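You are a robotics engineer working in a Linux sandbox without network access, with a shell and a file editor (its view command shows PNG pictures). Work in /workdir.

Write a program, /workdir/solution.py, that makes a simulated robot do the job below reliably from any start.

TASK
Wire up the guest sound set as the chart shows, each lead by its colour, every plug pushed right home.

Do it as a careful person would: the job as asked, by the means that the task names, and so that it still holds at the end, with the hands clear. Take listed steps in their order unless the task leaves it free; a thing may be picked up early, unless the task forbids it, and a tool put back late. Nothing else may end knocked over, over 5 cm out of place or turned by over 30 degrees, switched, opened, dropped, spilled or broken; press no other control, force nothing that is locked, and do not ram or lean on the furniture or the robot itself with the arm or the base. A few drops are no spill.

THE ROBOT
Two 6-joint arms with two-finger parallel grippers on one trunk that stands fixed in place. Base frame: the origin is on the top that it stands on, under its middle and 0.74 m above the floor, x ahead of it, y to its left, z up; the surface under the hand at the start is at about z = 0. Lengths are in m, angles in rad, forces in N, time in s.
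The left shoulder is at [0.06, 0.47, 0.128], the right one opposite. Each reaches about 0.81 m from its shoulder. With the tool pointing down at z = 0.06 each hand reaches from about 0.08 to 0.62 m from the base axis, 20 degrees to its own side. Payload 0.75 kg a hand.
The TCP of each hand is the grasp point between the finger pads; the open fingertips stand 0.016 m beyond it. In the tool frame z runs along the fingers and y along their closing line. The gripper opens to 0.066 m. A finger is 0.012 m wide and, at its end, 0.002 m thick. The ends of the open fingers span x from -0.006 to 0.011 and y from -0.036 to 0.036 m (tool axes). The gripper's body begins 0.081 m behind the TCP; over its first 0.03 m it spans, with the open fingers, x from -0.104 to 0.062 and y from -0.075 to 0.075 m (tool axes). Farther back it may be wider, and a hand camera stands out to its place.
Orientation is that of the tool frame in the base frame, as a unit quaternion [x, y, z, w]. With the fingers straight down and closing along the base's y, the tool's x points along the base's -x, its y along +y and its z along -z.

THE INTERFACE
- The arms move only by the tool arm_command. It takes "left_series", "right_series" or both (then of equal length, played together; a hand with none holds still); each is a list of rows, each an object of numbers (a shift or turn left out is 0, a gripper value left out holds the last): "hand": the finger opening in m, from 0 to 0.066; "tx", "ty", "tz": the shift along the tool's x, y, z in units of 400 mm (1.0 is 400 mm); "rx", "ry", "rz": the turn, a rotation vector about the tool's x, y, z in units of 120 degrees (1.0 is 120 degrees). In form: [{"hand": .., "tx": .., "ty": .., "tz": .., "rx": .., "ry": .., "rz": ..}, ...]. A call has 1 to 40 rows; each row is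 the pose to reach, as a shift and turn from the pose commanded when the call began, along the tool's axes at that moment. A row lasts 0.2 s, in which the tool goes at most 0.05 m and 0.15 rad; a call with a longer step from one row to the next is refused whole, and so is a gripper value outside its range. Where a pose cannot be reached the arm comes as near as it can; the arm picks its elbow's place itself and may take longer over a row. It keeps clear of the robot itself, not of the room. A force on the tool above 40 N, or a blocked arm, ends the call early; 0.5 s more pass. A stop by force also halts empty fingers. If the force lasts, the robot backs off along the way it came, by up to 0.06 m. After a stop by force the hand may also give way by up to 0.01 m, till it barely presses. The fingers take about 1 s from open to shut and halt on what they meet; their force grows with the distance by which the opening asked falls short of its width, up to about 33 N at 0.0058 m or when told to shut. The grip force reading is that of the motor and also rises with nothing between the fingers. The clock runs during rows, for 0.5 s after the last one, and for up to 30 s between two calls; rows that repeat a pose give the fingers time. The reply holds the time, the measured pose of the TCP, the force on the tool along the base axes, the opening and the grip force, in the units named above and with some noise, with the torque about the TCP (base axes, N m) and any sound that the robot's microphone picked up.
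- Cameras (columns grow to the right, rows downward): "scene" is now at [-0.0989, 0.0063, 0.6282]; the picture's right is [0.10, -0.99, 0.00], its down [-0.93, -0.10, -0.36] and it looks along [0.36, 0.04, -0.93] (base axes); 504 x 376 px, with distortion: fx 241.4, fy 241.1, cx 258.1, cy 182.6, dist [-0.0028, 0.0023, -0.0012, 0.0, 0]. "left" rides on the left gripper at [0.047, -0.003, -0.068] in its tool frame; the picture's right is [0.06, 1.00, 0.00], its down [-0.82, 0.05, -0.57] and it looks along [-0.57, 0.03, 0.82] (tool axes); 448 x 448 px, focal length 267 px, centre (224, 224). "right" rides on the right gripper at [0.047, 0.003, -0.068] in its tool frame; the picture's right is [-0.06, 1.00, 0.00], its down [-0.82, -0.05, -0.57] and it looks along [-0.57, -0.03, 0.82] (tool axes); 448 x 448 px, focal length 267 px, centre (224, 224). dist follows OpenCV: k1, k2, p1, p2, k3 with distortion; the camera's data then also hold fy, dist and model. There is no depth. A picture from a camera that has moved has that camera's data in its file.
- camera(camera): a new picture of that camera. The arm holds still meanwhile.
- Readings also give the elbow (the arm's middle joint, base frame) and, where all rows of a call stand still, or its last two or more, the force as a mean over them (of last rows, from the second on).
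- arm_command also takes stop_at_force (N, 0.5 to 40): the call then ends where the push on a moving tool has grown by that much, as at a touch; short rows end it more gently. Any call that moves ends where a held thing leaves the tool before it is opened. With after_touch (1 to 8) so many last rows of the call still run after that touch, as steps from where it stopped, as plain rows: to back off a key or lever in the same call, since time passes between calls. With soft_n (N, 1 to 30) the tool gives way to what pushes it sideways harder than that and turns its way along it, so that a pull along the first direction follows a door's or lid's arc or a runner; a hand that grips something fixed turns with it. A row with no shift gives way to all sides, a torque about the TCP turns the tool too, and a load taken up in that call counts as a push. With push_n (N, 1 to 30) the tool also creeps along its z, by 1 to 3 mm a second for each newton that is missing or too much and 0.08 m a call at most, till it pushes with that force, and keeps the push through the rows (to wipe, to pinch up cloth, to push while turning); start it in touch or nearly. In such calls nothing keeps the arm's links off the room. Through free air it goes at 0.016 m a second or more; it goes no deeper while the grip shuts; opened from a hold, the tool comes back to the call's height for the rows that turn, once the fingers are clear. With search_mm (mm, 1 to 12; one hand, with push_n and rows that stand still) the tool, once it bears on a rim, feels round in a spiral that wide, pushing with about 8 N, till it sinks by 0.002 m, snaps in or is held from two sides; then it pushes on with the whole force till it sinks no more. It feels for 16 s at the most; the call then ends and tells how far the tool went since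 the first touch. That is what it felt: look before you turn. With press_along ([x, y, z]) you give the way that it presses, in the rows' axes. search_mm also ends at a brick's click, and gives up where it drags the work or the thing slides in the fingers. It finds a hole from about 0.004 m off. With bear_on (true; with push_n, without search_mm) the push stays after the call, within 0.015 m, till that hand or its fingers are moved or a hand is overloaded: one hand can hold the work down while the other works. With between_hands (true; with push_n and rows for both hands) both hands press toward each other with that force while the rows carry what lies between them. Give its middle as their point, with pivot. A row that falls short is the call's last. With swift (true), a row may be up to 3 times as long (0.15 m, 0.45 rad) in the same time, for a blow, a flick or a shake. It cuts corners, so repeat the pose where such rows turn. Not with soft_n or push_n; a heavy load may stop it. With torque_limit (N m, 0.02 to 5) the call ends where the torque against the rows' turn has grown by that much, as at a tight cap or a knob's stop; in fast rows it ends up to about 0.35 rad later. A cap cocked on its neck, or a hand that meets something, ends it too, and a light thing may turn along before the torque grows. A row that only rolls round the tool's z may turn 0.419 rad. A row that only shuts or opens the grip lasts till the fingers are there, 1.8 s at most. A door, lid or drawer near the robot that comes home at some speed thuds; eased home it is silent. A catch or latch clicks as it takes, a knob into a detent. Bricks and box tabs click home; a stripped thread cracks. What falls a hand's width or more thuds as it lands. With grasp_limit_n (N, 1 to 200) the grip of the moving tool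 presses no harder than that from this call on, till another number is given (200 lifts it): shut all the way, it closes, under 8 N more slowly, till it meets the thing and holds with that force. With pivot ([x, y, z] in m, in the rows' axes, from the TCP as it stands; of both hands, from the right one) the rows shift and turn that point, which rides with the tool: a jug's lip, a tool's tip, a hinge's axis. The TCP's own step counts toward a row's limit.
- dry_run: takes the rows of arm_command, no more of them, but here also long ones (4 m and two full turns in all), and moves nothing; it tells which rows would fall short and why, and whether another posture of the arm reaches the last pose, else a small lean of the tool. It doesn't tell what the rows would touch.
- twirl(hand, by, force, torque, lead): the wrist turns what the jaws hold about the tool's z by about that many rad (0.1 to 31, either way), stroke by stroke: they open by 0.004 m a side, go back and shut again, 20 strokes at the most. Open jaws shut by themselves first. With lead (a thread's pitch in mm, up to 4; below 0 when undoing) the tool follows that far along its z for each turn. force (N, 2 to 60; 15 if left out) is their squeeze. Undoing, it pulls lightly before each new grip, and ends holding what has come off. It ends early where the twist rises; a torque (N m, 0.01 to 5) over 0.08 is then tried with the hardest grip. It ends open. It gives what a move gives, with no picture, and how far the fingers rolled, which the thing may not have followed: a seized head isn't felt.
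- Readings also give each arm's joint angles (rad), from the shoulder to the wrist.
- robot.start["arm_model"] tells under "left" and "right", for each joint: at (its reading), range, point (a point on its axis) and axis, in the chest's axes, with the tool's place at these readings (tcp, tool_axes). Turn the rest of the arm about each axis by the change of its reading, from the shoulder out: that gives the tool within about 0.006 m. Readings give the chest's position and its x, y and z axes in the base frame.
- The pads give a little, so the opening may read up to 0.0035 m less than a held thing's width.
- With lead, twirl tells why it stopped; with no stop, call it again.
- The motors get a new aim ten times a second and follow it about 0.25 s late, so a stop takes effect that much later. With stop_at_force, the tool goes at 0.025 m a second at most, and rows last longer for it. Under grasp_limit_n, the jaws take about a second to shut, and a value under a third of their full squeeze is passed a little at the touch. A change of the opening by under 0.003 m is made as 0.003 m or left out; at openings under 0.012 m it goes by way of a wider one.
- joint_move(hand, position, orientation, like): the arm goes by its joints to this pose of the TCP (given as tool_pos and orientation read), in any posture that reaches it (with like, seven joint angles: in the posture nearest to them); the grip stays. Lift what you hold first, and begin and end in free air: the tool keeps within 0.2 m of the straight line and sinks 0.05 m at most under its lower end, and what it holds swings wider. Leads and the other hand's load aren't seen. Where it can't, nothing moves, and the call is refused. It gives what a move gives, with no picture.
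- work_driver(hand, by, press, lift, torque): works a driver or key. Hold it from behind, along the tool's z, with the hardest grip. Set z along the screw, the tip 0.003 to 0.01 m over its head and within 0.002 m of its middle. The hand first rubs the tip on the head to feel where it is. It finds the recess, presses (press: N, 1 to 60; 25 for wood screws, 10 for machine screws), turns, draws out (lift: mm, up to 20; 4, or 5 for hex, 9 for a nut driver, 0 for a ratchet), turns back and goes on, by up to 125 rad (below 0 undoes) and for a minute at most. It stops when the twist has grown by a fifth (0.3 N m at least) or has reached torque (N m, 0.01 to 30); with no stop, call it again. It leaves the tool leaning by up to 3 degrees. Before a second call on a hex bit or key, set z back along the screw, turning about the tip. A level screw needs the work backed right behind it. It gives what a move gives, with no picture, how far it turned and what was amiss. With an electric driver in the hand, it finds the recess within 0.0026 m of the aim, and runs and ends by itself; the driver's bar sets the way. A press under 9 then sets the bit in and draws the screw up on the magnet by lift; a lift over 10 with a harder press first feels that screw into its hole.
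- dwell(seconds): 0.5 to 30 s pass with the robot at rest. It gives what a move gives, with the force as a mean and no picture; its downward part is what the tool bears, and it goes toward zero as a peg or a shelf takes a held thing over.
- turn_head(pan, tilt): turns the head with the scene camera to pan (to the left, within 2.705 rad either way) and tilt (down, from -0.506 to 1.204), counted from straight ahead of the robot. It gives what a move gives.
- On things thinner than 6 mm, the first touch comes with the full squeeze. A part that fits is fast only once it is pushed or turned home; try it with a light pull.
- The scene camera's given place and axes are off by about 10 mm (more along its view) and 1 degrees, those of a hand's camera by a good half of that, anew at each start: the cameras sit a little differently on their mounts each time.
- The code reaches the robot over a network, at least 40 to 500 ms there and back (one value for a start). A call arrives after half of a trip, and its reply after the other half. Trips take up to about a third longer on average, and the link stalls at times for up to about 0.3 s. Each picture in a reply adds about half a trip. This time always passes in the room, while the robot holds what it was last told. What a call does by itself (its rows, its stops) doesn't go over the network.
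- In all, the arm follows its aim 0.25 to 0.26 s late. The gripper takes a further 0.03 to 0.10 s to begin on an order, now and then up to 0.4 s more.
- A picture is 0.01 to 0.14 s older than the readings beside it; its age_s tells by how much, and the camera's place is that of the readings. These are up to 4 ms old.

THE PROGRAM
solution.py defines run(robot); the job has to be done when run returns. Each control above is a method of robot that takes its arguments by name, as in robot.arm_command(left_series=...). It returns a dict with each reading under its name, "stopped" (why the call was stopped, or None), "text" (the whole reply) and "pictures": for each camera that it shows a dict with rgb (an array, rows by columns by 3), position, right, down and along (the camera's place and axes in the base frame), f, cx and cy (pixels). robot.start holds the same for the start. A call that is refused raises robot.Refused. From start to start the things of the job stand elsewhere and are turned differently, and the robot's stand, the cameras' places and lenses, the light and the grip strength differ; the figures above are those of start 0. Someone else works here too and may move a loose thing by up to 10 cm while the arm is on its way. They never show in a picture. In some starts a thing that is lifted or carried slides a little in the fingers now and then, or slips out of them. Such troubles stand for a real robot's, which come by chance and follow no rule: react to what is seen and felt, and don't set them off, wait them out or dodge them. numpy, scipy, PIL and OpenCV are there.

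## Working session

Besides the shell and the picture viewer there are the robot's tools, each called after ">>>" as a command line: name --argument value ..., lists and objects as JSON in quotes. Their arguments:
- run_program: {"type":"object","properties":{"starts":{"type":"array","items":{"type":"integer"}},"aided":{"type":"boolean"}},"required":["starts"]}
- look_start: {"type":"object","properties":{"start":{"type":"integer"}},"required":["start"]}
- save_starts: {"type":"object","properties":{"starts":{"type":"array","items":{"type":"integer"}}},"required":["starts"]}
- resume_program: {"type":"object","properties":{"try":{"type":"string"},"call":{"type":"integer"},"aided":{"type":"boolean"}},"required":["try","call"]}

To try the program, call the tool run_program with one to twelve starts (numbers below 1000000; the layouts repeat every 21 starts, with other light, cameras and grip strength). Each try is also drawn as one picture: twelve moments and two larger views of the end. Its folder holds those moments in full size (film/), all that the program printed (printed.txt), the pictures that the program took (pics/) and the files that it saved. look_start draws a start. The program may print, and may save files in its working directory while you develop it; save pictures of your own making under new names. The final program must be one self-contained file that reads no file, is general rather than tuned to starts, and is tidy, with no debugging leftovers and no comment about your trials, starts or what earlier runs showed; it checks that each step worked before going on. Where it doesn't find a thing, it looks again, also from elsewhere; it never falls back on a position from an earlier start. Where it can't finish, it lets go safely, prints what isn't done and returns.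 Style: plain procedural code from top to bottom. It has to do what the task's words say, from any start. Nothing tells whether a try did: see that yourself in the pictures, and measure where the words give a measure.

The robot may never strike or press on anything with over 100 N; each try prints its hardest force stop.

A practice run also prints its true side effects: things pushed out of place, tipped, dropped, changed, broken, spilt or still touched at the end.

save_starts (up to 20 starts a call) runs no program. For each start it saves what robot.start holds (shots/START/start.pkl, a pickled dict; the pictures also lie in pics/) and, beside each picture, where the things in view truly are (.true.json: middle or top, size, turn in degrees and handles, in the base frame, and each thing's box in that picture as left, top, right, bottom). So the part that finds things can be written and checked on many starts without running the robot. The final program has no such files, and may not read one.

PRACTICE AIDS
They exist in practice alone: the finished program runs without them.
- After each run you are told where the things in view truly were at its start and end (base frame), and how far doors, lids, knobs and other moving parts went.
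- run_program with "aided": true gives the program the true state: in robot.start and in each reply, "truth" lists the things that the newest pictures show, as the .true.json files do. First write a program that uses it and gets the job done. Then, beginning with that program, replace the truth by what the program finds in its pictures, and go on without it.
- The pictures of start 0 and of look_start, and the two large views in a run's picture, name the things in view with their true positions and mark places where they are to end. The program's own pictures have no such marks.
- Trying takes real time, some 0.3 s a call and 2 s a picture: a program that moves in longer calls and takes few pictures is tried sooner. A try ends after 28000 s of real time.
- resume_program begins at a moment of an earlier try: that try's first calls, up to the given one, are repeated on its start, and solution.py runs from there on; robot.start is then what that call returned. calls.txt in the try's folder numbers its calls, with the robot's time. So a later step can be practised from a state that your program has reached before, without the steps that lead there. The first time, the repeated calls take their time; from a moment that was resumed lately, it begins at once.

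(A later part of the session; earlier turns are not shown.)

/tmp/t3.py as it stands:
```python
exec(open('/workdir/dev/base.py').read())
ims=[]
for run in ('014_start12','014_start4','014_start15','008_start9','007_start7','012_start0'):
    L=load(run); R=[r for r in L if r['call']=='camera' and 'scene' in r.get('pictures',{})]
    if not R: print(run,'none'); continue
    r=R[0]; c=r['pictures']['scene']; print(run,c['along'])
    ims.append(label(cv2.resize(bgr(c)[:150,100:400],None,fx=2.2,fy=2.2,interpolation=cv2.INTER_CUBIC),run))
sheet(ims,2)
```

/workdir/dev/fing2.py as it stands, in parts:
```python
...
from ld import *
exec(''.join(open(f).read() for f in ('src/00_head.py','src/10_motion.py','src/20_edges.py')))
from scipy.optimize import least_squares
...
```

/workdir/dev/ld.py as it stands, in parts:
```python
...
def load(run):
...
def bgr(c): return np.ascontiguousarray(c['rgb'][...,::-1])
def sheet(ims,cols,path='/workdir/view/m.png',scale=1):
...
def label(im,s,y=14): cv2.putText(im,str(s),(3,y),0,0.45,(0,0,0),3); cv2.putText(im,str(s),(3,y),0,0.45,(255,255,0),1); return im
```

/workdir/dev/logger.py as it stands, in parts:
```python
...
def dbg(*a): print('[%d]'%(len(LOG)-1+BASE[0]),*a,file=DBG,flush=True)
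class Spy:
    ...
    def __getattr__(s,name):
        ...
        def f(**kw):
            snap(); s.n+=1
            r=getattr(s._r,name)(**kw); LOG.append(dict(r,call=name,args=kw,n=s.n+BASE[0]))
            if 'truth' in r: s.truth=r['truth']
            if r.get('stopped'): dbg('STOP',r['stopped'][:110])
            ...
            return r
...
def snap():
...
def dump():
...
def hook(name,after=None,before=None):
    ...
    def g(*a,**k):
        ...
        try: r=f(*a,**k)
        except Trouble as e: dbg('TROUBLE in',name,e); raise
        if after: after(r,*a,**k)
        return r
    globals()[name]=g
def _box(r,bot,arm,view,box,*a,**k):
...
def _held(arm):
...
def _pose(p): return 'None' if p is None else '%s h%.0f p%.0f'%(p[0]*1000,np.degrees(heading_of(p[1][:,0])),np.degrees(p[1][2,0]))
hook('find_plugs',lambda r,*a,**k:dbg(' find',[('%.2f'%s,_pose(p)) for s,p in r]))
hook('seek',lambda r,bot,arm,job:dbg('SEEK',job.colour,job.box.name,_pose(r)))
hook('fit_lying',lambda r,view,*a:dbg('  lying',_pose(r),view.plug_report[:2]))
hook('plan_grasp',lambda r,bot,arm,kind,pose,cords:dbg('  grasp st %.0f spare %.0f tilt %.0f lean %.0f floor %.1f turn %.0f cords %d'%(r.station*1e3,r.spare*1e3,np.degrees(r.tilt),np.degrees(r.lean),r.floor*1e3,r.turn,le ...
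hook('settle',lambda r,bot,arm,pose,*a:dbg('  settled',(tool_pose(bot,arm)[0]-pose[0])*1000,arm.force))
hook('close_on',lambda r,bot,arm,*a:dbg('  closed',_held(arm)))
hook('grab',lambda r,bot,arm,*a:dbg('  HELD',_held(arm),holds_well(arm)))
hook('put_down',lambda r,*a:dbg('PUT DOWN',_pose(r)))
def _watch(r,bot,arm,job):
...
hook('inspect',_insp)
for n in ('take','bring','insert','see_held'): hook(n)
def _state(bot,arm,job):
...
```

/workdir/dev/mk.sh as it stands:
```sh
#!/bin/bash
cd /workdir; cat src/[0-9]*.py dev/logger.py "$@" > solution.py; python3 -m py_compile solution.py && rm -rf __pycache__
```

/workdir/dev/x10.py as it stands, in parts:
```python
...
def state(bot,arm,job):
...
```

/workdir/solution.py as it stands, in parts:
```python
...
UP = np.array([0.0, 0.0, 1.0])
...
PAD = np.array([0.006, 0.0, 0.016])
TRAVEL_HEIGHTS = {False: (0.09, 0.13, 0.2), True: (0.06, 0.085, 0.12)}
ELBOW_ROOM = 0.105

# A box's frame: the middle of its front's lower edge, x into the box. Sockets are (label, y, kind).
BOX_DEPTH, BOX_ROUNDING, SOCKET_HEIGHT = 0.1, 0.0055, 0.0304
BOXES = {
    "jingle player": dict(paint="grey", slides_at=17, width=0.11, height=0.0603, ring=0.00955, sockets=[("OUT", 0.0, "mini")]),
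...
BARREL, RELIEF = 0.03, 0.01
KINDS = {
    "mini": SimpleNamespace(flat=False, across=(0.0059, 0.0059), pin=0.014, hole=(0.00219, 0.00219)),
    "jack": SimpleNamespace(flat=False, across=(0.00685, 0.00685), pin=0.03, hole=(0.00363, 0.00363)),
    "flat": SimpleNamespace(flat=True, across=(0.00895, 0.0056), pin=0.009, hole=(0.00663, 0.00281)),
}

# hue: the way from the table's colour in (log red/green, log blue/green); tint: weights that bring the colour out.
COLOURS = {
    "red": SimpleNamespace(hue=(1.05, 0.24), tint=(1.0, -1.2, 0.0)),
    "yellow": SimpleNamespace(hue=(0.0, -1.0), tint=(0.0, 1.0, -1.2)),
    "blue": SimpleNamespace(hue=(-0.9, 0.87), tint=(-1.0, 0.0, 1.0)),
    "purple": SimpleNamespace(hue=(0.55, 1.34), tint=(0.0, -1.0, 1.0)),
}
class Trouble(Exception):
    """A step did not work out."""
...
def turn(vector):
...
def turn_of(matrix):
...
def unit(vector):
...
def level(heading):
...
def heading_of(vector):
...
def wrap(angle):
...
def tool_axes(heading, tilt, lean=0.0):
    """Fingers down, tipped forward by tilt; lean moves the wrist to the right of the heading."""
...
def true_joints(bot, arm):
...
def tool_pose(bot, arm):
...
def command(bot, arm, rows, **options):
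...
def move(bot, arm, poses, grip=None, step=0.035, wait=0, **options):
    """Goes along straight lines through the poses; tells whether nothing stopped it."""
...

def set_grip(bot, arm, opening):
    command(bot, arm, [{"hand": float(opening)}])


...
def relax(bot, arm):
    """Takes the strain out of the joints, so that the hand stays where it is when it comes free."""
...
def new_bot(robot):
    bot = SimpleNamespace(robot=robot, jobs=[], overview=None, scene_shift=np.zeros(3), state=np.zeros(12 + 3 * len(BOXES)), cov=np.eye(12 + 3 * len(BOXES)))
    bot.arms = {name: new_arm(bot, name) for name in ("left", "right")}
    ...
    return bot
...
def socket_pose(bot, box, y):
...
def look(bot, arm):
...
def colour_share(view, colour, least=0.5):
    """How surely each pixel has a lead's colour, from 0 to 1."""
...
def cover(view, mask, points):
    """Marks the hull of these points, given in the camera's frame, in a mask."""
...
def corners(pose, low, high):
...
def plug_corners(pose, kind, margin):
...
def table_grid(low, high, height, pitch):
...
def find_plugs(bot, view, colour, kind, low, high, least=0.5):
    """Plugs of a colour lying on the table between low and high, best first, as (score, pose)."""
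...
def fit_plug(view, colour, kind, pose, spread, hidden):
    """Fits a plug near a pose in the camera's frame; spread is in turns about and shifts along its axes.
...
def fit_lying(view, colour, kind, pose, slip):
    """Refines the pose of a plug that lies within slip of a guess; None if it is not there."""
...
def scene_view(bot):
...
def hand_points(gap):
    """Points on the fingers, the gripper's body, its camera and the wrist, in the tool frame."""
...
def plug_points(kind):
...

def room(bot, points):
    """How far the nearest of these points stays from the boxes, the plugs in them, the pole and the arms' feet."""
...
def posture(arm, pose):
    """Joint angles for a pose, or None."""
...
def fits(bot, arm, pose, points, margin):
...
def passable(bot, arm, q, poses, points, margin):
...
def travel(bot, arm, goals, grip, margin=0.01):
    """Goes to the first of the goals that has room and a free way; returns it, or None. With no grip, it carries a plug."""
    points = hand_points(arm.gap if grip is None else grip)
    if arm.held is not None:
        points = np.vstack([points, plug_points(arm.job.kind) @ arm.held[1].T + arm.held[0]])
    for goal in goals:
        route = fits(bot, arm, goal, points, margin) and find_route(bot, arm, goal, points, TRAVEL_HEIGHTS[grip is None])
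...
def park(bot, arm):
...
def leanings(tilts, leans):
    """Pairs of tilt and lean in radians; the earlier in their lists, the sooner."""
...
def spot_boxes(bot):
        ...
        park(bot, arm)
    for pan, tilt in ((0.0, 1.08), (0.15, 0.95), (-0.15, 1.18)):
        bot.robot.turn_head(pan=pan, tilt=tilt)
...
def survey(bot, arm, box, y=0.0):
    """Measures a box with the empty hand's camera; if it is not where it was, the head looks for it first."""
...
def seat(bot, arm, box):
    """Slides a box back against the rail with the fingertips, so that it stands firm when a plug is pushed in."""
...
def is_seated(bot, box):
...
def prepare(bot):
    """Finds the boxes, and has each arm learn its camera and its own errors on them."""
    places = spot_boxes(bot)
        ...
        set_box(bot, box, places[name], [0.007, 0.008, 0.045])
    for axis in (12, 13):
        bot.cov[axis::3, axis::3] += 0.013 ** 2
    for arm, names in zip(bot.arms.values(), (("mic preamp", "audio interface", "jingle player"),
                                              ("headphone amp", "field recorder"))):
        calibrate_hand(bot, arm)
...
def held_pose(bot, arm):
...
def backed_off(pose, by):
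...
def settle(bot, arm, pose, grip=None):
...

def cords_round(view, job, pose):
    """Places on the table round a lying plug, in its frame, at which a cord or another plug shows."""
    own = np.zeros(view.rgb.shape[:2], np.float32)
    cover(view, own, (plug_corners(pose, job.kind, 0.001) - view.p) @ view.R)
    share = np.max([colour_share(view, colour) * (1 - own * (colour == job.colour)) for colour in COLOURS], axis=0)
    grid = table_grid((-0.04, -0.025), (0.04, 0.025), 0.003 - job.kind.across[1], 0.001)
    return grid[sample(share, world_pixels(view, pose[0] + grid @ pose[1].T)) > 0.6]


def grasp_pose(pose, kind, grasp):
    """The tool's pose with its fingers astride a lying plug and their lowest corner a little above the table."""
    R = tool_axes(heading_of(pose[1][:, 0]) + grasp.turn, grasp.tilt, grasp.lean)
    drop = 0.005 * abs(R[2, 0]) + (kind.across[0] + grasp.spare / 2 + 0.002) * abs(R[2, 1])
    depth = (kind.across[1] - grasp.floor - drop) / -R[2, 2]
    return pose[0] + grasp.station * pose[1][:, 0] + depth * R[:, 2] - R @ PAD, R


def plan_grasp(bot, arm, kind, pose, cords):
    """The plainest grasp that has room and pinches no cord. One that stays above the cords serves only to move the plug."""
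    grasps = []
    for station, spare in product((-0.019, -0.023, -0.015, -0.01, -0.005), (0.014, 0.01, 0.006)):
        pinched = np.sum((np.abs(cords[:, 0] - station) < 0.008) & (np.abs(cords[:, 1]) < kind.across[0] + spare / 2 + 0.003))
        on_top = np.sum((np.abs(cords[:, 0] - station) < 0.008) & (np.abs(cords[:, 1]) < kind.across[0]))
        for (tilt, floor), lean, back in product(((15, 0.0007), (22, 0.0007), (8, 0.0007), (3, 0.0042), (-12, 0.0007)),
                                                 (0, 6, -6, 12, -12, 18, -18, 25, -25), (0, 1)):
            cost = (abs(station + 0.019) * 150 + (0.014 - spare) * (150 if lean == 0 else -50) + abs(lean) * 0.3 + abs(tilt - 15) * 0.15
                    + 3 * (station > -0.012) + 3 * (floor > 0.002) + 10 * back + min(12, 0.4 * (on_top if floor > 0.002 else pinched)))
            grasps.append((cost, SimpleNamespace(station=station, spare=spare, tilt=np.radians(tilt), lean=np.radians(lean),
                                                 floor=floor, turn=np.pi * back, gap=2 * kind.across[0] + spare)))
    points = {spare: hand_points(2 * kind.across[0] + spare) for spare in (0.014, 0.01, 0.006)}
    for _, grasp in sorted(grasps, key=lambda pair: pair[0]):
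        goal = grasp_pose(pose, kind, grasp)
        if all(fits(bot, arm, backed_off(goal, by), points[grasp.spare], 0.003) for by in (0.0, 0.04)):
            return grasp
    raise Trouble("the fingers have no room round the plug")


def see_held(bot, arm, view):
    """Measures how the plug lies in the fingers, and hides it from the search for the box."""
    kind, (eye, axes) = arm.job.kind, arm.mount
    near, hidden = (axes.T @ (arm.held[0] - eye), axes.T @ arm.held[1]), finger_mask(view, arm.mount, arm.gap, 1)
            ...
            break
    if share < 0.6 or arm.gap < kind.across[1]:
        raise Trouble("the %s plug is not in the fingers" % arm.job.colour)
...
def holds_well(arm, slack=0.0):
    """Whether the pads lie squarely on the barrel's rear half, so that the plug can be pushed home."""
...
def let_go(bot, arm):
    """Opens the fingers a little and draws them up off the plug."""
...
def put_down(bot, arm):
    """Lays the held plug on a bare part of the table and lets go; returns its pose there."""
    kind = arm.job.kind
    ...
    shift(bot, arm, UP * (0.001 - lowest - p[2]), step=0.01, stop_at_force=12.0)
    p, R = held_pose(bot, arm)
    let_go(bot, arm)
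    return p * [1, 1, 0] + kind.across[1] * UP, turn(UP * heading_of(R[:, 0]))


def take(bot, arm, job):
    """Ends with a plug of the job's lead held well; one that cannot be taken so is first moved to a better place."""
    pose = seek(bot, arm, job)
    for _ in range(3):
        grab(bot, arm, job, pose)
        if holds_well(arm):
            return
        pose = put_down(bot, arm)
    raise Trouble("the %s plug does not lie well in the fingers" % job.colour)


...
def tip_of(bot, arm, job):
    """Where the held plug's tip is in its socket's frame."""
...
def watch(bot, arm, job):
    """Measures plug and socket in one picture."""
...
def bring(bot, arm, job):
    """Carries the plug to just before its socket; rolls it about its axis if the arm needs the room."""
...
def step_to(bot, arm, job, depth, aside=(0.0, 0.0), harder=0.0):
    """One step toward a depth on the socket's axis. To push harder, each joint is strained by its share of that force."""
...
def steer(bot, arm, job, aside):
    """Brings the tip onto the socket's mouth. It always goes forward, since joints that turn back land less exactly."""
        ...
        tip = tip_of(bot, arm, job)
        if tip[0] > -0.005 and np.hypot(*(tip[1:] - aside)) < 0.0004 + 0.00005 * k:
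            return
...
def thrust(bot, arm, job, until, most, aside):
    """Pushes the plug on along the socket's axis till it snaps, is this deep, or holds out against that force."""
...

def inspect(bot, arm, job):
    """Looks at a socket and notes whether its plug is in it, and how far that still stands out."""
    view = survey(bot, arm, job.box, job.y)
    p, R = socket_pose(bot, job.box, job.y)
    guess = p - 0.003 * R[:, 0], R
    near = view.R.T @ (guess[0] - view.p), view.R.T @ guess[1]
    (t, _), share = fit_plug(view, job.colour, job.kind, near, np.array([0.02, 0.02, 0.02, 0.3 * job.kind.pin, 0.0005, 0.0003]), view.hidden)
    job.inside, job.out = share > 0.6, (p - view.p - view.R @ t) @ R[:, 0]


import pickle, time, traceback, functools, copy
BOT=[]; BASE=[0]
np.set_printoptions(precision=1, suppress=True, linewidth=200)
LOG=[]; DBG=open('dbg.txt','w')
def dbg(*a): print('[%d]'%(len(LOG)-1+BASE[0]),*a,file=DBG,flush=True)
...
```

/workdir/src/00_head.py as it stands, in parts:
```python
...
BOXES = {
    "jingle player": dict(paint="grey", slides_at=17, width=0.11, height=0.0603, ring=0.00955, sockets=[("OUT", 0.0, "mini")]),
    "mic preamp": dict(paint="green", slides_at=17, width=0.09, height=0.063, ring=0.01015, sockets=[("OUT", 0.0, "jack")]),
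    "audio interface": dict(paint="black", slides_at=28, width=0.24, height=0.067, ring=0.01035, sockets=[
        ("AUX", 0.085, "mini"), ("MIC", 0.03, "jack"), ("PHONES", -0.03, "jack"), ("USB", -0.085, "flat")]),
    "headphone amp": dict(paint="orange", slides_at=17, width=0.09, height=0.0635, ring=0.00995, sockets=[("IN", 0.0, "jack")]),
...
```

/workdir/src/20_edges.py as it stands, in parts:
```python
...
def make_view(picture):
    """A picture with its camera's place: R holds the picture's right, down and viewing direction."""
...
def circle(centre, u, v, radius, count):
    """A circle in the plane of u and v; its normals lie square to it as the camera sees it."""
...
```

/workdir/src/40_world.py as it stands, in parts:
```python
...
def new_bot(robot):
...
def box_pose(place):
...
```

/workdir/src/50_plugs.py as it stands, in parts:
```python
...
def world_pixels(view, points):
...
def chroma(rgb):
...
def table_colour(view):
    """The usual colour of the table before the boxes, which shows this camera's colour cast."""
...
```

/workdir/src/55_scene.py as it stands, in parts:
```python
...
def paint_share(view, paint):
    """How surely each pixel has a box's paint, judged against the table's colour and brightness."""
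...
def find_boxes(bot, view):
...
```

View /workdir/view/m.png

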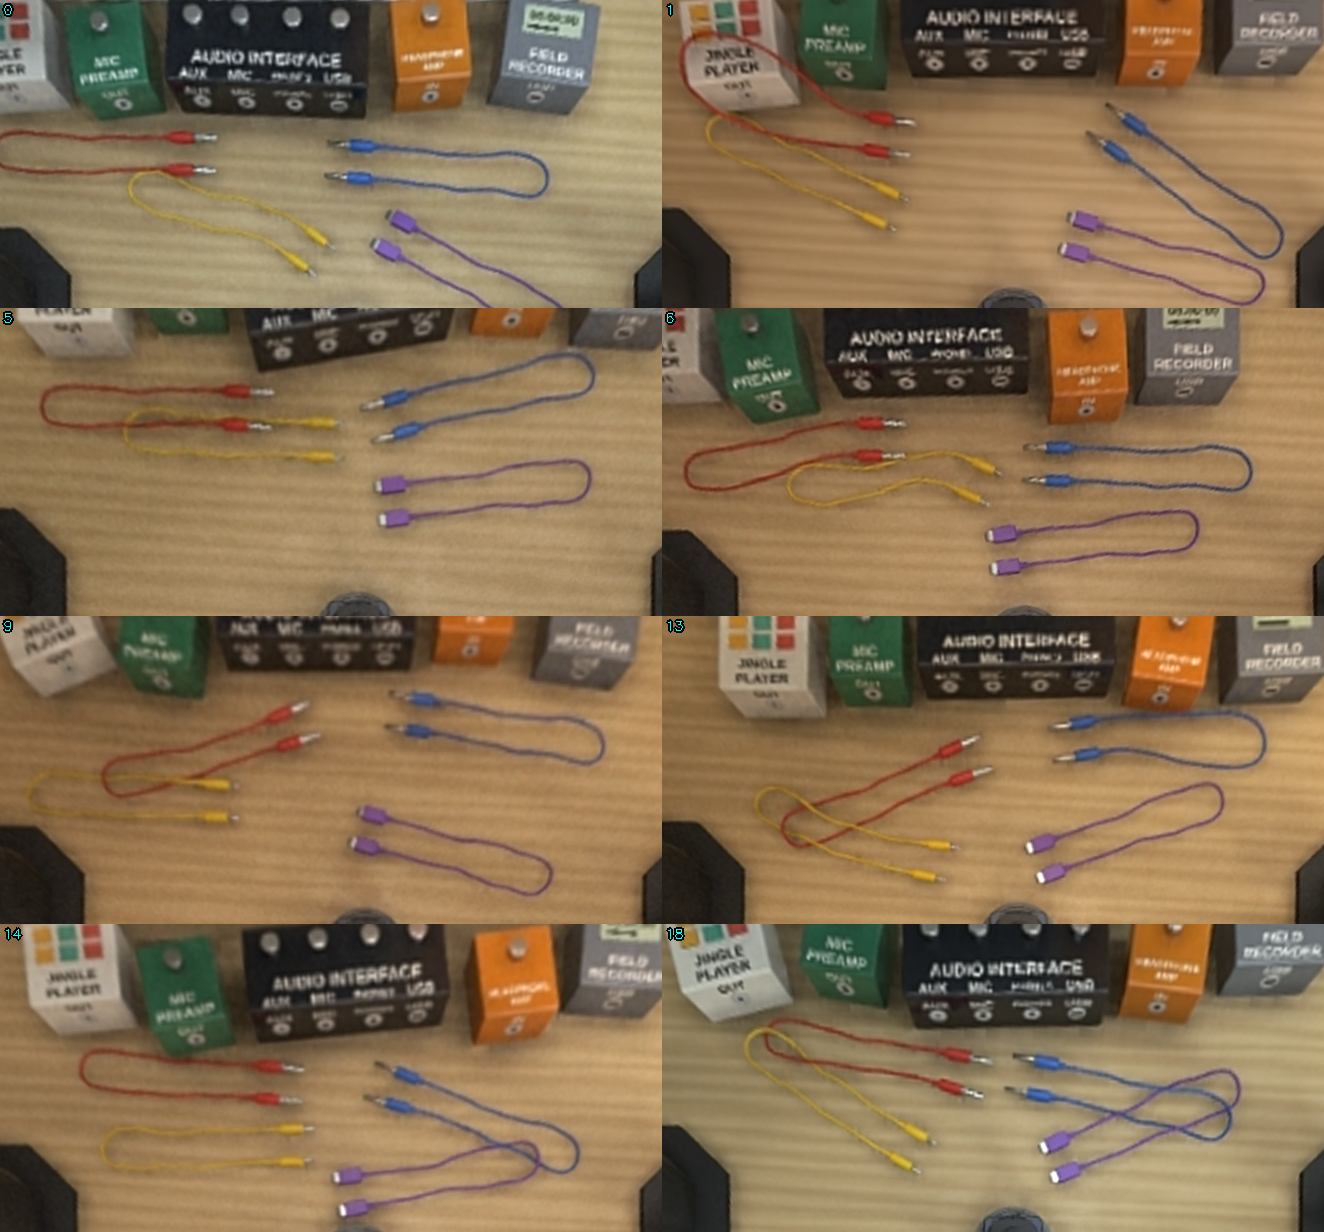

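```bash
cd /workdir && sed -i "s/r\['call'\]=='camera'/r.get('call')=='camera'/; s/'008_start9','007_start7','012_start0'/'021_start12',/" /tmp/t3.py && python3 /tmp/t3.py
```

```text
014_start12 [ 0.47 -0.   -0.88]
014_start4 [ 0.47 -0.   -0.88]
014_start15 [ 0.47 -0.   -0.88]
021_start12 [ 0.47  0.   -0.88]
```

View /workdir/view/m.png

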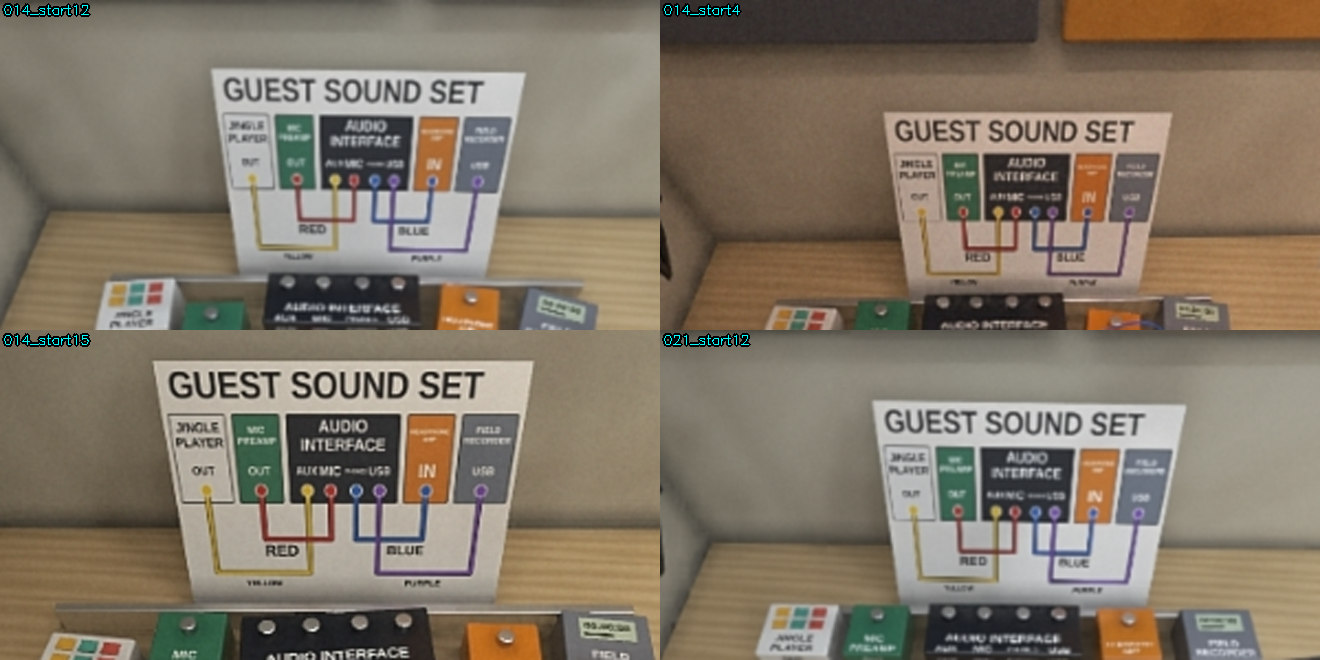

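```bash
cd /workdir && cat > src/57_chart.py <<'E'
# ---------------------------------------------------------------- the chart

def chart_lines(bot, view):
    """The colour, against the paper, of the line that hangs from each socket on the chart; or None.

    The chart draws the boxes as panels in the order of BOXES. The green and the orange one give its place and scale.
    """
    front = box_pose(bot.state[bot.boxes["audio interface"].slots])[0]
    y, z = np.meshgrid(np.arange(0.45, -0.45, -0.002), np.arange(0.3, 0.02, -0.002))
    uv = world_pixels(view, front + np.dstack([0.2 + CHART_LEAN * (z - 0.14), y, z]))
    shares = [sample(paint_share(view, paint), uv) for paint in ("green", "orange")]
    green, orange = (2 * cv2.GaussianBlur(share, (0, 0), 7, sigmaY=12) - cv2.blur(share, (61, 81)) for share in shares)
    pairs = np.minimum(green, np.roll(cv2.dilate(orange, np.ones((9, 41))), -100, axis=1)) * (z > 0.11)
    row, column = np.unravel_index(pairs.argmax(), pairs.shape)
    if pairs[row, column] < 0.4:
        return None
    grid = np.dstack(np.indices(z.shape)[::-1]).astype(float)
    left, right = (np.average(grid, (0, 1), share * np.all(np.abs(grid - [column + step, row]) < [wide, 32], axis=2))
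                   for share, step, wide in zip(shares, (0, 100), (20, 36)))
    across = (right - left) / 2
    aside, down = np.meshgrid(np.linspace(-0.09, 0.09, 7), np.linspace(0.62, 0.85, 6))
    lines = []
    for place in CHART_SOCKETS:
        at = (left + right) / 2 + (place + aside)[..., None] * across + down[..., None] * across[::-1] * [-1, 1]
        lines.append(chroma(sample(view.smooth, sample(np.float32(uv), at))).mean(0))
    at = (left + right) / 2 + (np.sign(aside) * 1.33 + aside)[..., None] * across + down[..., None] * across[::-1] * [-1, 1]
    lines = np.array(lines) - np.median(chroma(sample(view.smooth, sample(np.float32(uv), at))), axis=(0, 1))
    return lines[np.arange(len(lines)), np.linalg.norm(lines, axis=2).argmax(1)]
E
sed -i 's/^# A plug.s frame/CHART_LEAN = 0.2\nCHART_SOCKETS = (-1.67, -1.0, -0.45, -0.16, 0.15, 0.43, 1.0, 1.67)\n\n&/' src/00_head.py
cat > dev/t_chart.py <<'E'
exec(open('/workdir/dev/base.py').read())
import os
ims=[]
for run in sys.argv[1:]:
    L=load(run); R=[r for r in L if r.get('call')=='camera' and 'scene' in r.get('pictures',{})]
    c=R[0]['pictures']['scene']; v=make_view(c); v.wood=table_colour(v)
    bot=new_bot(SimpleNamespace(start=L[0])); pl=find_boxes(bot,v); bot.state[bot.boxes['audio interface'].slots]=pl['audio interface']
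    seen=[]; s0=sample
    def sample(im,uv):
        if uv.shape[:2]==(6,7) and im.shape[2]==2: seen.append(uv)
        if uv.shape[:2]==(140,450): seen.append(uv)
        return s0(im,uv)
    r=chart_lines(bot,v); sample=s0
    print(run,None if r is None else [(int(np.degrees(np.arctan2(a[1],a[0]))),round(float(np.hypot(*a)),2)) for a in r])
    im=cv2.resize(sample(bgr(c),seen[0]),None,fx=2,fy=2)[:,120:-120].copy()
    for a in seen[2:]:
        for u in a[[0,-1]][:,[0,3,6]].reshape(-1,2): cv2.circle(im,(int(u[0]*2-119),int(u[1]*2+1)),1,(0,255,0),-1)
    ims.append(label(im,run))
sheet(ims,2)
E
python3 dev/t_chart.py 014_start12 014_start4 014_start15 021_start12
```

```text
014_start12 [(-73, 0.22), (0, 0.23), (-74, 0.25), (0, 0.21), (113, 0.22), (68, 0.24), (111, 0.19), (67, 0.2)]
014_start4 [(-73, 0.28), (-4, 0.31), (-71, 0.28), (-5, 0.24), (110, 0.16), (59, 0.22), (105, 0.2), (58, 0.19)]
014_start15 [(-77, 0.46), (-3, 0.5), (-77, 0.45), (-3, 0.51), (121, 0.33), (64, 0.34), (118, 0.34), (62, 0.37)]
021_start12 [(-73, 0.23), (0, 0.22), (-73, 0.23), (0, 0.24), (113, 0.21), (69, 0.27), (113, 0.19), (69, 0.2)]
```

View /workdir/view/m.png

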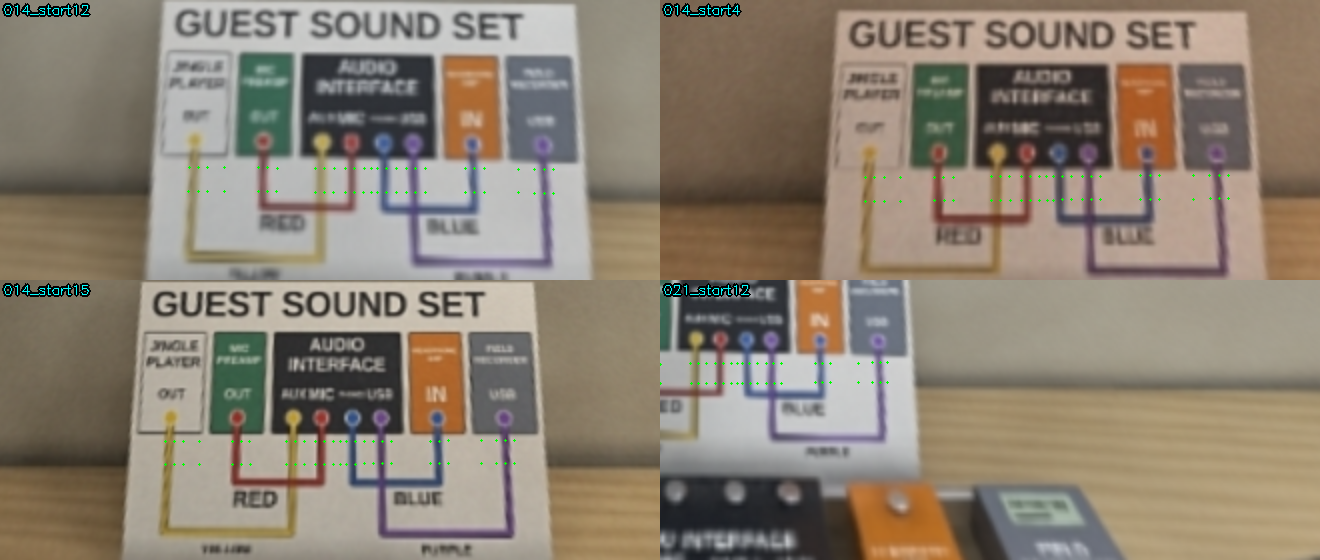

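```bash
cd /workdir && python3 - <<'E'
import re
def sub(f,a,b,n=1):
    s=open(f).read(); assert s.count(a)>=1,(f,a); open(f,'w').write(s.replace(a,b) if n==0 else s.replace(a,b,n))
def cut(f,name,new):
    s=open(f).read(); m=re.search(r'^def %s\(.*?(?=^\n\ndef |^\n\n# ---|\Z)'%name,s,re.S|re.M); assert m,(f,name)
    tail=s[m.end():]; open(f,'w').write(s[:m.start()]+new.strip('\n')+'\n'+(tail if tail.strip() else '\n\n'))
open('dev/ed.py','w').write('''import re
def sub(f,a,b,n=1):
    f='/workdir/src/'+f+'.py'; s=open(f).read(); assert s.count(a)>=1,(f,a); open(f,'w').write(s.replace(a,b) if n==0 else s.replace(a,b,n))
def cut(f,name,new):
    f='/workdir/src/'+f+'.py'; s=open(f).read(); m=re.search(r'^def %s\\(.*?(?=^\\n\\ndef |^\\n\\n# ---|\\Z)'%name,s,re.S|re.M); assert m,(f,name)
    tail=s[m.end():]; new=new.strip('\\n')
    open(f,'w').write(s[:m.start()]+(new+'\\n'+(tail if tail.strip() else '\\n\\n') if new else tail.lstrip('\\n')))
''')
E
python3 - <<'E'
import sys; sys.path.insert(0,'/workdir/dev')
from ed import *
sub('00_head','CHART_LEAN = 0.2\nCHART_SOCKETS = (','# Where the chart draws the sockets, if its green panel is at -1 and its orange one at 1.\nCHART_SOCKETS = (')
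sub('00_head',"tint: weights that bring the colour out.","tint: weights that bring the colour out;\n# ink: the angle of that way, from the paper's colour, for its line on the chart.")
sub('00_head','tint=(1.0, -1.2, 0.0))','tint=(1.0, -1.2, 0.0), ink=-0.03)')
sub('00_head','tint=(0.0, 1.0, -1.2))','tint=(0.0, 1.0, -1.2), ink=-1.3)')
sub('00_head','tint=(-1.0, 0.0, 1.0))','tint=(-1.0, 0.0, 1.0), ink=1.98)')
sub('00_head','tint=(0.0, -1.0, 1.0))','tint=(0.0, -1.0, 1.0), ink=1.12)')
sub('00_head','ELBOW_ROOM = 0.105\n','ELBOW_ROOM = 0.105\nHEAD_POSES = ((0.0, 1.08), (0.15, 0.95), (-0.15, 1.18), (-0.1, 0.85))\nEMPTY_GAP = 0.002\nHOME = 0.0018\n')
sub('70_boxes','((0.0, 1.08), (0.15, 0.95), (-0.15, 1.18))','HEAD_POSES')
sub('57_chart','np.dstack([0.2 + CHART_LEAN * (z - 0.14), y, z])','np.dstack([np.full_like(y, 0.2), y, z])')
s=open('/workdir/src/57_chart.py').read()
i=s.index('    across = (right - left) / 2')
s=s[:i]+'''    across = (right - left) / 2
    aside, down = np.meshgrid(np.linspace(-0.09, 0.09, 7), np.linspace(0.62, 0.85, 6))

    def strip(place):
        at = (left + right) / 2 + (place + aside)[..., None] * across + down[..., None] * across[::-1] * [-1, 1]
        return chroma(sample(view.smooth, sample(np.float32(uv), at))).mean(0)

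    paper = np.median(np.vstack([strip(-1.33), strip(1.33)]), axis=0)
    return [max(strip(place) - paper, key=np.linalg.norm) for place in CHART_SOCKETS]


def read_chart(bot):
    """One job for each plug: left side first, there the inner lead first, and of a lead the outer end first."""
    sockets = [(box, *socket) for box in bot.boxes.values() for socket in box.sockets]
    places = [socket_pose(bot, box, y)[0][1] - bot.state[bot.boxes["audio interface"].slots][1] for box, _, y, _ in sockets]
    for pan, tilt in HEAD_POSES:
        bot.robot.turn_head(pan=pan, tilt=tilt)
        leads = {colour: [] for colour in COLOURS}
        for k, line in enumerate(chart_lines(bot, scene_view(bot)) or []):
            leads[min(COLOURS, key=lambda colour: abs(wrap(heading_of(line) - COLOURS[colour].ink)))].append(k)
        if all(len(ends) == 2 and sockets[ends[0]][3] == sockets[ends[1]][3] for ends in leads.values()):
            break
    else:
        raise Trouble("the chart cannot be read")
    jobs = []
    for colour, ends in leads.items():
        side = places[ends[0]] + places[ends[1]]
        for k in ends:
            box, label, y, kind = sockets[k]
            jobs.append(SimpleNamespace(colour=colour, box=box, label=label, y=y, kind=KINDS[kind], inside=False, home=False,
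                                        arm=bot.arms["left" if side > 0 else "right"], order=(side < 0, abs(side), -abs(places[k]))))
    return sorted(jobs, key=lambda job: job.order)


'''
open('/workdir/src/57_chart.py','w').write(s)

cut('10_motion','set_grip','''
def set_grip(bot, arm, opening, force=200):
    command(bot, arm, [{"hand": float(opening)}], grasp_limit_n=force)
''')
cut('80_pick','seek','''
def seek(bot, arm, job, near):
    """Looks over the table, from one place after another, for a plug of the lead; takes the one nearest to a point."""
    front = box_pose(bot.state[bot.boxes["audio interface"].slots])[0]
    for k, (back, aside, heading) in enumerate(LOOKOUTS):
        poses = [(front + [-back + ahead, (aside - inward) * arm.side, 0.16], tool_axes(np.radians(heading * arm.side), -0.3))
                 for ahead in (0.0, 0.04) for inward in (0.0, 0.04)]
        if travel(bot, arm, poses, 0.066) is None:
            continue
        view = bot.overview = look(bot, arm)
        found = find_plugs(bot, view, job.colour, job.kind, (0.0, view.p[1] - 0.3), (front[0], view.p[1] + 0.3))
        fitted = [fit_lying(view, job.colour, job.kind, pose, 0.003) for score, pose in found if score > (0.65 if k else 0.85)]
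        if any(fitted):
            return min(filter(None, fitted), key=lambda pose: np.linalg.norm(pose[0] - BARREL / 2 * pose[1][:, 0] - near))
    raise Trouble("no loose %s plug is to be seen" % job.colour)
''')
sub('00_head','EMPTY_GAP','''# Where a hand looks for plugs: so far before the interface, so far to its own side, and its heading in degrees.
LOOKOUTS = ((0.11, 0.22, -90), (0.2, 0.18, 10), (0.2, 0.05, -10), (0.05, 0.1, -130), (0.1, 0.1, 70), (0.11, -0.02, -90), (0.2, -0.15, -20))
EMPTY_GAP''')
cut('80_pick','cords_round','''
def cords_round(view, job, pose):
    """Places round a lying plug, in its frame, at which another cord or plug shows, on the table or raised."""
    own = np.zeros(view.rgb.shape[:2], np.float32)
    for part in (plug_corners(pose, job.kind, 0.001), corners(pose, [-0.08, -0.004, -0.004], [-BARREL, 0.004, 0.002])):
        cover(view, own, (part - view.p) @ view.R)
    share = np.max([colour_share(view, colour) * (1 - own * (colour == job.colour)) for colour in COLOURS], axis=0)
    grid = table_grid((-0.07, -0.025), (0.04, 0.025), -job.kind.across[1], 0.001)
    seen = [sample(share, world_pixels(view, pose[0] + (grid + height * UP) @ pose[1].T)) for height in (0.003, 0.009)]
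    return grid[np.max(seen, axis=0) > 0.6]


def within(cords, back, front, aside):
    return cords[(cords[:, 0] > back) & (cords[:, 0] < front) & (np.abs(cords[:, 1]) < aside)]
''')
sub('80_pick','drop = 0.005 * abs(R[2, 0]) + (kind.across[0] + grasp.spare / 2 + 0.002) * abs(R[2, 1])','drop = 0.005 * abs(R[2, 0]) + (grasp.gap / 2 + 0.002) * abs(R[2, 1])')
cut('80_pick','plan_grasp','''
def plan_grasp(bot, arm, kind, pose, cords):
    """The plainest grasp that has room and pinches no cord. Only a firm one serves to plug in; the others, to move the plug."""
    grasps, crossed = [], len(within(cords, -0.045, kind.pin, 0.002)) > 8
    for station, spare in product((-0.019, -0.023, -0.015, -0.01, -0.005, -0.038, -0.046, -0.054), (0.014, 0.01, 0.006)):
        gap = spare + (2 * kind.across[0] if station > -BARREL else 0.006)
        fouled = len(within(cords, station - 0.009, station + 0.006, gap / 2 + 0.002))
        for (tilt, floor), lean, back in product(((15, 0.0007), (22, 0.0007), (8, 0.0007), (3, 0.0042), (-12, 0.0007)),
                                                 (0, 6, -6, 12, -12, 18, -18, 25, -25), (0, 1)):
            pinched = 0 if floor > 0.002 and not crossed else fouled
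            firm = -0.025 < station < -0.012 and tilt > 5 and not back and pinched < 10
            cost = (abs(station + 0.019) * 100 + (0.014 - spare) * (150 if lean == 0 else -50) + abs(lean) * 0.3
                    + abs(tilt - 15) * 0.15 + 4 * (not firm) + 8 * back + 1.5 * np.sqrt(pinched))
            if station > -BARREL or (tilt > 10 and not back):
                grasps.append((cost, SimpleNamespace(station=station, gap=gap, tilt=np.radians(tilt), lean=np.radians(lean),
                                                     floor=floor, turn=np.pi * back, firm=firm)))
    points = {gap: hand_points(gap) for gap in {grasp.gap for _, grasp in grasps}}
    for _, grasp in sorted(grasps, key=lambda pair: pair[0]):
        goal = grasp_pose(pose, kind, grasp)
        if all(fits(bot, arm, backed_off(goal, by), points[grasp.gap], 0.003) for by in (0.0, 0.04)):
            return grasp
    raise Trouble("the fingers have no room round the plug")
''')
cut('80_pick','close_on','''
def close_on(bot, arm, job, pose, force=200):
    """Shuts the fingers on a plug that lies at this pose between them."""
    p, R = tool_pose(bot, arm)
    along = unit(R.T @ pose[1][:, 0] * [1, 0, 1])
    side = np.array([0.0, -np.sign(along[0]), 0.0])
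    arm.job, arm.held = job, (R.T @ (pose[0] - p) * [1, 0, 1], np.column_stack([along, side, np.cross(along, side)]))
    set_grip(bot, arm, 0.0, force)
    if arm.gap < EMPTY_GAP:
        raise Trouble("the fingers missed the %s plug" % job.colour)
''')
cut('80_pick','grab','''
def lift(bot, arm, pose, station, cords):
    """Lifts the plug off the table; from under a cord it is first drawn out lengthwise."""
    (p, R), kind = tool_pose(bot, arm), arm.job.kind
    ways, over = [[backed_off((p, R), 0.025)]], within(cords, -BARREL - RELIEF, kind.pin, 0.002)[:, 0]
    if len(over) > 8:
        length = over.min() - kind.pin - 0.015 if over.mean() > station else over.max() + BARREL + RELIEF + 0.01
        free = p + 0.002 * UP + length * level(heading_of(pose[1][:, 0])), R
        ways.insert(0, [(p + 0.002 * UP, R), free, backed_off(free, 0.025)])
    way = next((way for way in ways if passable(bot, arm, true_joints(bot, arm), way, arm_points(arm, arm.gap), 0.0)), ways[-1])
    if not move(bot, arm, way, step=0.012):
        raise Trouble("the %s plug did not come up" % arm.job.colour)


def grab(bot, arm, job, pose):
    """Steers the fingers down round a lying plug, shuts them and lifts it; tells whether it is fit to be plugged in."""
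    cords, grasp = np.zeros((0, 3)), None
    for height, slip in ((0.04, 0.004), (0.012, 0.002)):
        last, grasp = grasp, plan_grasp(bot, arm, job.kind, pose, cords)
        goal = grasp_pose(pose, job.kind, grasp)
        if last is None or last.turn != grasp.turn:
            if travel(bot, arm, [backed_off(goal, 0.04)], grasp.gap, 0.003) is None:
                raise Trouble("the %s hand has no free way to the %s plug" % (arm.name, job.colour))
        if last is not None:
            move(bot, arm, [backed_off(goal, by) for by in (0.03, height)], max(grasp.gap, 0.018))
        view = look(bot, arm)
        pose = fit_lying(view, job.colour, job.kind, pose, slip)
        if pose is None:
            raise Trouble("the %s plug is no longer where it was" % job.colour)
        if last is None:
            cords = cords_round(view, job, pose)
    if grasp.gap < 0.018:
        set_grip(bot, arm, grasp.gap)
    settle(bot, arm, grasp_pose(pose, job.kind, grasp))
    close_on(bot, arm, job, pose, 200 if grasp.firm else 12)
    lift(bot, arm, pose, grasp.station, cords)
    if grasp.firm:
        see_held(bot, arm, look(bot, arm))
    return grasp.firm and holds_well(arm)
''')
cut('80_pick','take','''
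def take(bot, arm, job):
    """Ends with a plug of the job's lead held well; one that cannot be taken so is first moved to a better place."""
    near = np.array([2.0, 0.0, 0.0])
    for _ in range(4):
        if grab(bot, arm, job, seek(bot, arm, job, near)):
            return
        near = put_down(bot, arm)
    raise Trouble("the %s plug cannot be taken squarely" % job.colour)
''')
sub('80_pick','lets go; returns its pose there."""','lets go; returns its place there."""')
sub('80_pick','''    p, R = held_pose(bot, arm)
    let_go(bot, arm)
    return p * [1, 1, 0] + kind.across[1] * UP, turn(UP * heading_of(R[:, 0]))''','''    place = held_pose(bot, arm)[0]
    let_go(bot, arm)
    return place''')
sub('60_room','''def room(bot, points):''','''def arm_points(arm, gap):
    """Points on the hand and on the plug that it holds."""
    held = [] if arm.held is None else [plug_points(arm.job.kind) @ arm.held[1].T + arm.held[0]]
    return np.vstack([hand_points(gap)] + held)


def room(bot, points):''')
sub('60_room','''    points = hand_points(arm.gap if grip is None else grip)
    if arm.held is not None:
        points = np.vstack([points, plug_points(arm.job.kind) @ arm.held[1].T + arm.held[0]])
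''','''    points = arm_points(arm, arm.gap if grip is None else grip)
''')
sub('85_insert','< 0.0004 + 0.00005 * k','< 0.0006 + 0.00006 * k')
cut('85_insert','insert','''
def enter(bot, arm, job):
    """Puts the pin into the socket's mouth; where it bears on the rim, tries again a little to one side."""
    for aside in 0.0012 * np.array([(0, 0), (0, 1), (0, -1), (1, 0), (-1, 0)]):
        steer(bot, arm, job, aside)
        if thrust(bot, arm, job, 0.004, 12, aside):
            return True
        see_held(bot, arm, look(bot, arm))
        if tip_of(bot, arm, job)[0] > 0.002:
            return False
        relax(bot, arm)
        step_to(bot, arm, job, -0.012)
        watch(bot, arm, job)
    raise Trouble("the %s plug does not enter the %s" % (job.colour, job.box.name))


def insert(bot, arm, job):
    """Plugs the held plug in, as far as the grip on its barrel can push it."""
    bring(bot, arm, job)
    snapped = enter(bot, arm, job)
    job.inside = True
    if not snapped:
        thrust(bot, arm, job, job.kind.pin + 0.003, 20, np.zeros(2))
    relax(bot, arm)
    let_go(bot, arm)


def shove(bot, arm, job):
    """Pushes home a plug that stands out: shut on the strain relief, the fingers bear on the barrel's back."""
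    p, R = job.pose
    axes = [tool_axes(heading_of(socket_pose(bot, job.box, job.y)[1][:, 0]), *angles) for angles in leanings((20, 26), (0, 8, 16, 24))]
    goals = [(p - 0.0385 * R[:, 0] + 0.0045 * tool[:, 2] - tool @ PAD, tool) for tool in axes]
    ends = (backed_off(goal, 0.015) for goal in goals if posture(arm, (goal[0] + job.out * R[:, 0], goal[1])) is not None)
    above = travel(bot, arm, ends, 0.02, 0.002)
    if above is None:
        raise Trouble("the %s hand has no free way to the %s" % (arm.name, job.box.name))
    settle(bot, arm, backed_off(above, -0.015))
    close_on(bot, arm, job, job.pose)
    job.roll = turn_of(socket_pose(bot, job.box, job.y)[1].T @ held_pose(bot, arm)[1])[0]
    thrust(bot, arm, job, job.kind.pin + 0.006, 33, np.zeros(2))
    relax(bot, arm)
    let_go(bot, arm)
''')
cut('85_insert','inspect','''
def inspect(bot, arm, job):
    """Looks at a socket and notes whether its plug is in it, and how far that still stands out."""
    view = survey(bot, arm, job.box, job.y)
    p, R = socket_pose(bot, job.box, job.y)
    for out, spread in ((0.002, [0.02, 0.02, 0.02, 0.004, 0.0005, 0.0003]), (job.kind.pin / 2, [0.05, 0.06, 0.05, 0.3 * job.kind.pin, 0.001, 0.001])):
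        near = view.R.T @ (p - out * R[:, 0] - view.p), view.R.T @ R
        (t, axes), share = fit_plug(view, job.colour, job.kind, near, np.array(spread), view.hidden)
        if share > 0.85:
            break
    job.pose = view.p + view.R @ t, view.R @ axes
    job.inside, job.out = share > 0.6, (p - job.pose[0]) @ R[:, 0]
    job.home = job.inside and job.out < HOME
''')
open('/workdir/src/90_job.py','w').write('''# ---------------------------------------------------------------- the job

def connect(bot, job):
    """Does whatever one socket still needs, and ends with a look at it."""
    arm = job.arm
    for other in bot.arms.values():
        if other is not arm:
            park(bot, other)
    inspect(bot, arm, job)
    if not job.home and not is_seated(bot, job.box):
        seat(bot, arm, job.box)
        inspect(bot, arm, job)
    if not job.inside:
        take(bot, arm, job)
        insert(bot, arm, job)
        inspect(bot, arm, job)
    if job.inside and not job.home:
        shove(bot, arm, job)
        inspect(bot, arm, job)


def recover(bot, arm):
    """Frees a hand after a failed step: a plug that is partly in stays there, any other is laid on the table."""
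    steps = [relax, let_go]
    if arm.held is not None and arm.gap > EMPTY_GAP and not arm.job.inside:
        steps = [relax, put_down, let_go]
    for step in steps:
        attempt(bot, step, arm)


def attempt(bot, step, *arguments):
    """Runs a step and tells whether it went through."""
    try:
        step(bot, *arguments)
    except (Trouble, bot.robot.Refused) as trouble:
        bot.trouble = trouble
        return False
    return True


def run(robot):
    bot = new_bot(robot)
    for _ in range(3):
        if attempt(bot, prepare):
            break
        for arm in bot.arms.values():
            recover(bot, arm)
    for _ in range(4):
        all_in = all(job.home for job in bot.jobs)
        for job in bot.jobs:
            for _ in range(3):
                if not attempt(bot, connect, job):
                    recover(bot, job.arm)
                elif job.home:
                    break
        if all_in and all(job.home for job in bot.jobs):
            break
    for arm in bot.arms.values():
        if not attempt(bot, park, arm):
            recover(bot, arm)
            attempt(bot, park, arm)
    if not bot.jobs:
        print("Not done: nothing is wired, since %s." % bot.trouble)
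    for job in bot.jobs:
        if not job.home:
            print("Not done: the %s plug is not home in the %s's %s socket." % (job.colour, job.box.name, job.label))
''')
sub('70_boxes','''    for axis in (12, 13):
        bot.cov[axis::3, axis::3] += 0.013 ** 2
''','''    for axis in (12, 13):
        bot.cov[axis::3, axis::3] += 0.013 ** 2
    bot.jobs, bot.scene_shift = read_chart(bot), np.zeros(3)
''')
sub('70_boxes','"""Finds the boxes, and has each arm learn its camera and its own errors on them."""','"""Finds the boxes, reads the chart, has each arm learn its camera and its own errors, and seats the boxes."""')
sub('40_world','overview=None, scene_shift=np.zeros(3), state=np.zeros(12 + 3 * len(BOXES)), cov','overview=None, trouble=None, scene_shift=np.zeros(3),\n                          state=np.zeros(12 + 3 * len(BOXES)), cov')
sub('80_pick','share < 0.6 or arm.gap < kind.across[1]','share < 0.6 or arm.gap < EMPTY_GAP')
E
python3 - <<'E'
s=open('/workdir/dev/logger.py').read()
s=s.replace("hook('seek',lambda r,bot,arm,job:","hook('seek',lambda r,bot,arm,job,*a:")
s=s.replace("'  grasp st %.0f spare %.0f tilt %.0f lean %.0f floor %.1f turn %.0f cords %d'%(r.station*1e3,r.spare*1e3,","'  grasp %s st %.0f gap %.0f tilt %.0f lean %.0f floor %.1f turn %.0f cords %d'%('firm' if r.firm else 'MOVE',r.station*1e3,r.gap*1e3,")
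s=s.replace("dbg('  HELD',_held(arm),holds_well(arm))","dbg('  HELD',_held(arm),r)").replace("dbg('PUT DOWN',_pose(r))","dbg('PUT DOWN',r*1e3)")
s=s.replace("for n in ('take','bring','insert','see_held'): hook(n)","""hook('shove',before=lambda *a:dbg('SHOVE')); hook('recover',before=lambda bot,arm:dbg('RECOVER',bot.trouble)); hook('connect',before=lambda bot,job:dbg('CONNECT',job.colour,job.box.name))
hook('read_chart',lambda r,*a:dbg('CHART',[(j.colour,j.box.name[:5],j.label,j.arm.name[0]) for j in r])); hook('chart_lines',lambda r,*a:dbg(' lines',r and [(int(np.degrees(heading_of(a))),round(float(np.hypot(*a)),2)) for a in r]))""")
s=s.replace("        except Trouble as e: dbg('TROUBLE in',name,e); raise\n","        except Trouble as e:\n            if not hasattr(e,'told'): dbg('TROUBLE in',name,e); e.told=1\n            raise\n")
s=s.replace("r=getattr(s._r,name)(**kw);","\n            try: r=getattr(s._r,name)(**kw)\n            except s.Refused as e: dbg('REFUSED',name,str(e)[:200]); raise\n           ").replace("snap(); s.n+=1\n            \n","snap(); s.n+=1\n")
open('/workdir/dev/logger.py','w').write(s)
open('/workdir/dev/full.py','w').write('''_run=run
def run(robot):
    robot=Spy(robot)
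    try: _run(robot); robot.camera(camera='scene')
    except Exception: dbg('CRASH',traceback.format_exc()); raise
    finally: dump()
''')
E
sed -n 8,24p dev/logger.py; dev/mk.sh dev/full.py; python3 -m pyflakes solution.py 2>/dev/null | head
```

```text
        s._r=robot; s.Refused=robot.Refused; s.truth=robot.start.get('truth'); s.n=0
        s.start={k:v for k,v in robot.start.items() if k!='truth'}; LOG.append(dict(robot.start,call='start'))
    def __getattr__(s,name):
        if name.startswith('__'): raise AttributeError(name)
        def f(**kw):
            snap(); s.n+=1
            try: r=getattr(s._r,name)(**kw)
            except s.Refused as e: dbg('REFUSED',name,str(e)[:200]); raise
            LOG.append(dict(r,call=name,args=kw,n=s.n+BASE[0]))
            if 'truth' in r: s.truth=r['truth']
            if r.get('stopped'): dbg('STOP',r['stopped'][:110])
            if r.get('heard'): dbg('HEARD',r['heard'])
            for l in r.get('text','').split('\n'):
                if 'lean' in l or 'short' in l: dbg('TEXT',l[:160])
            return r
        return f
def snap():
```

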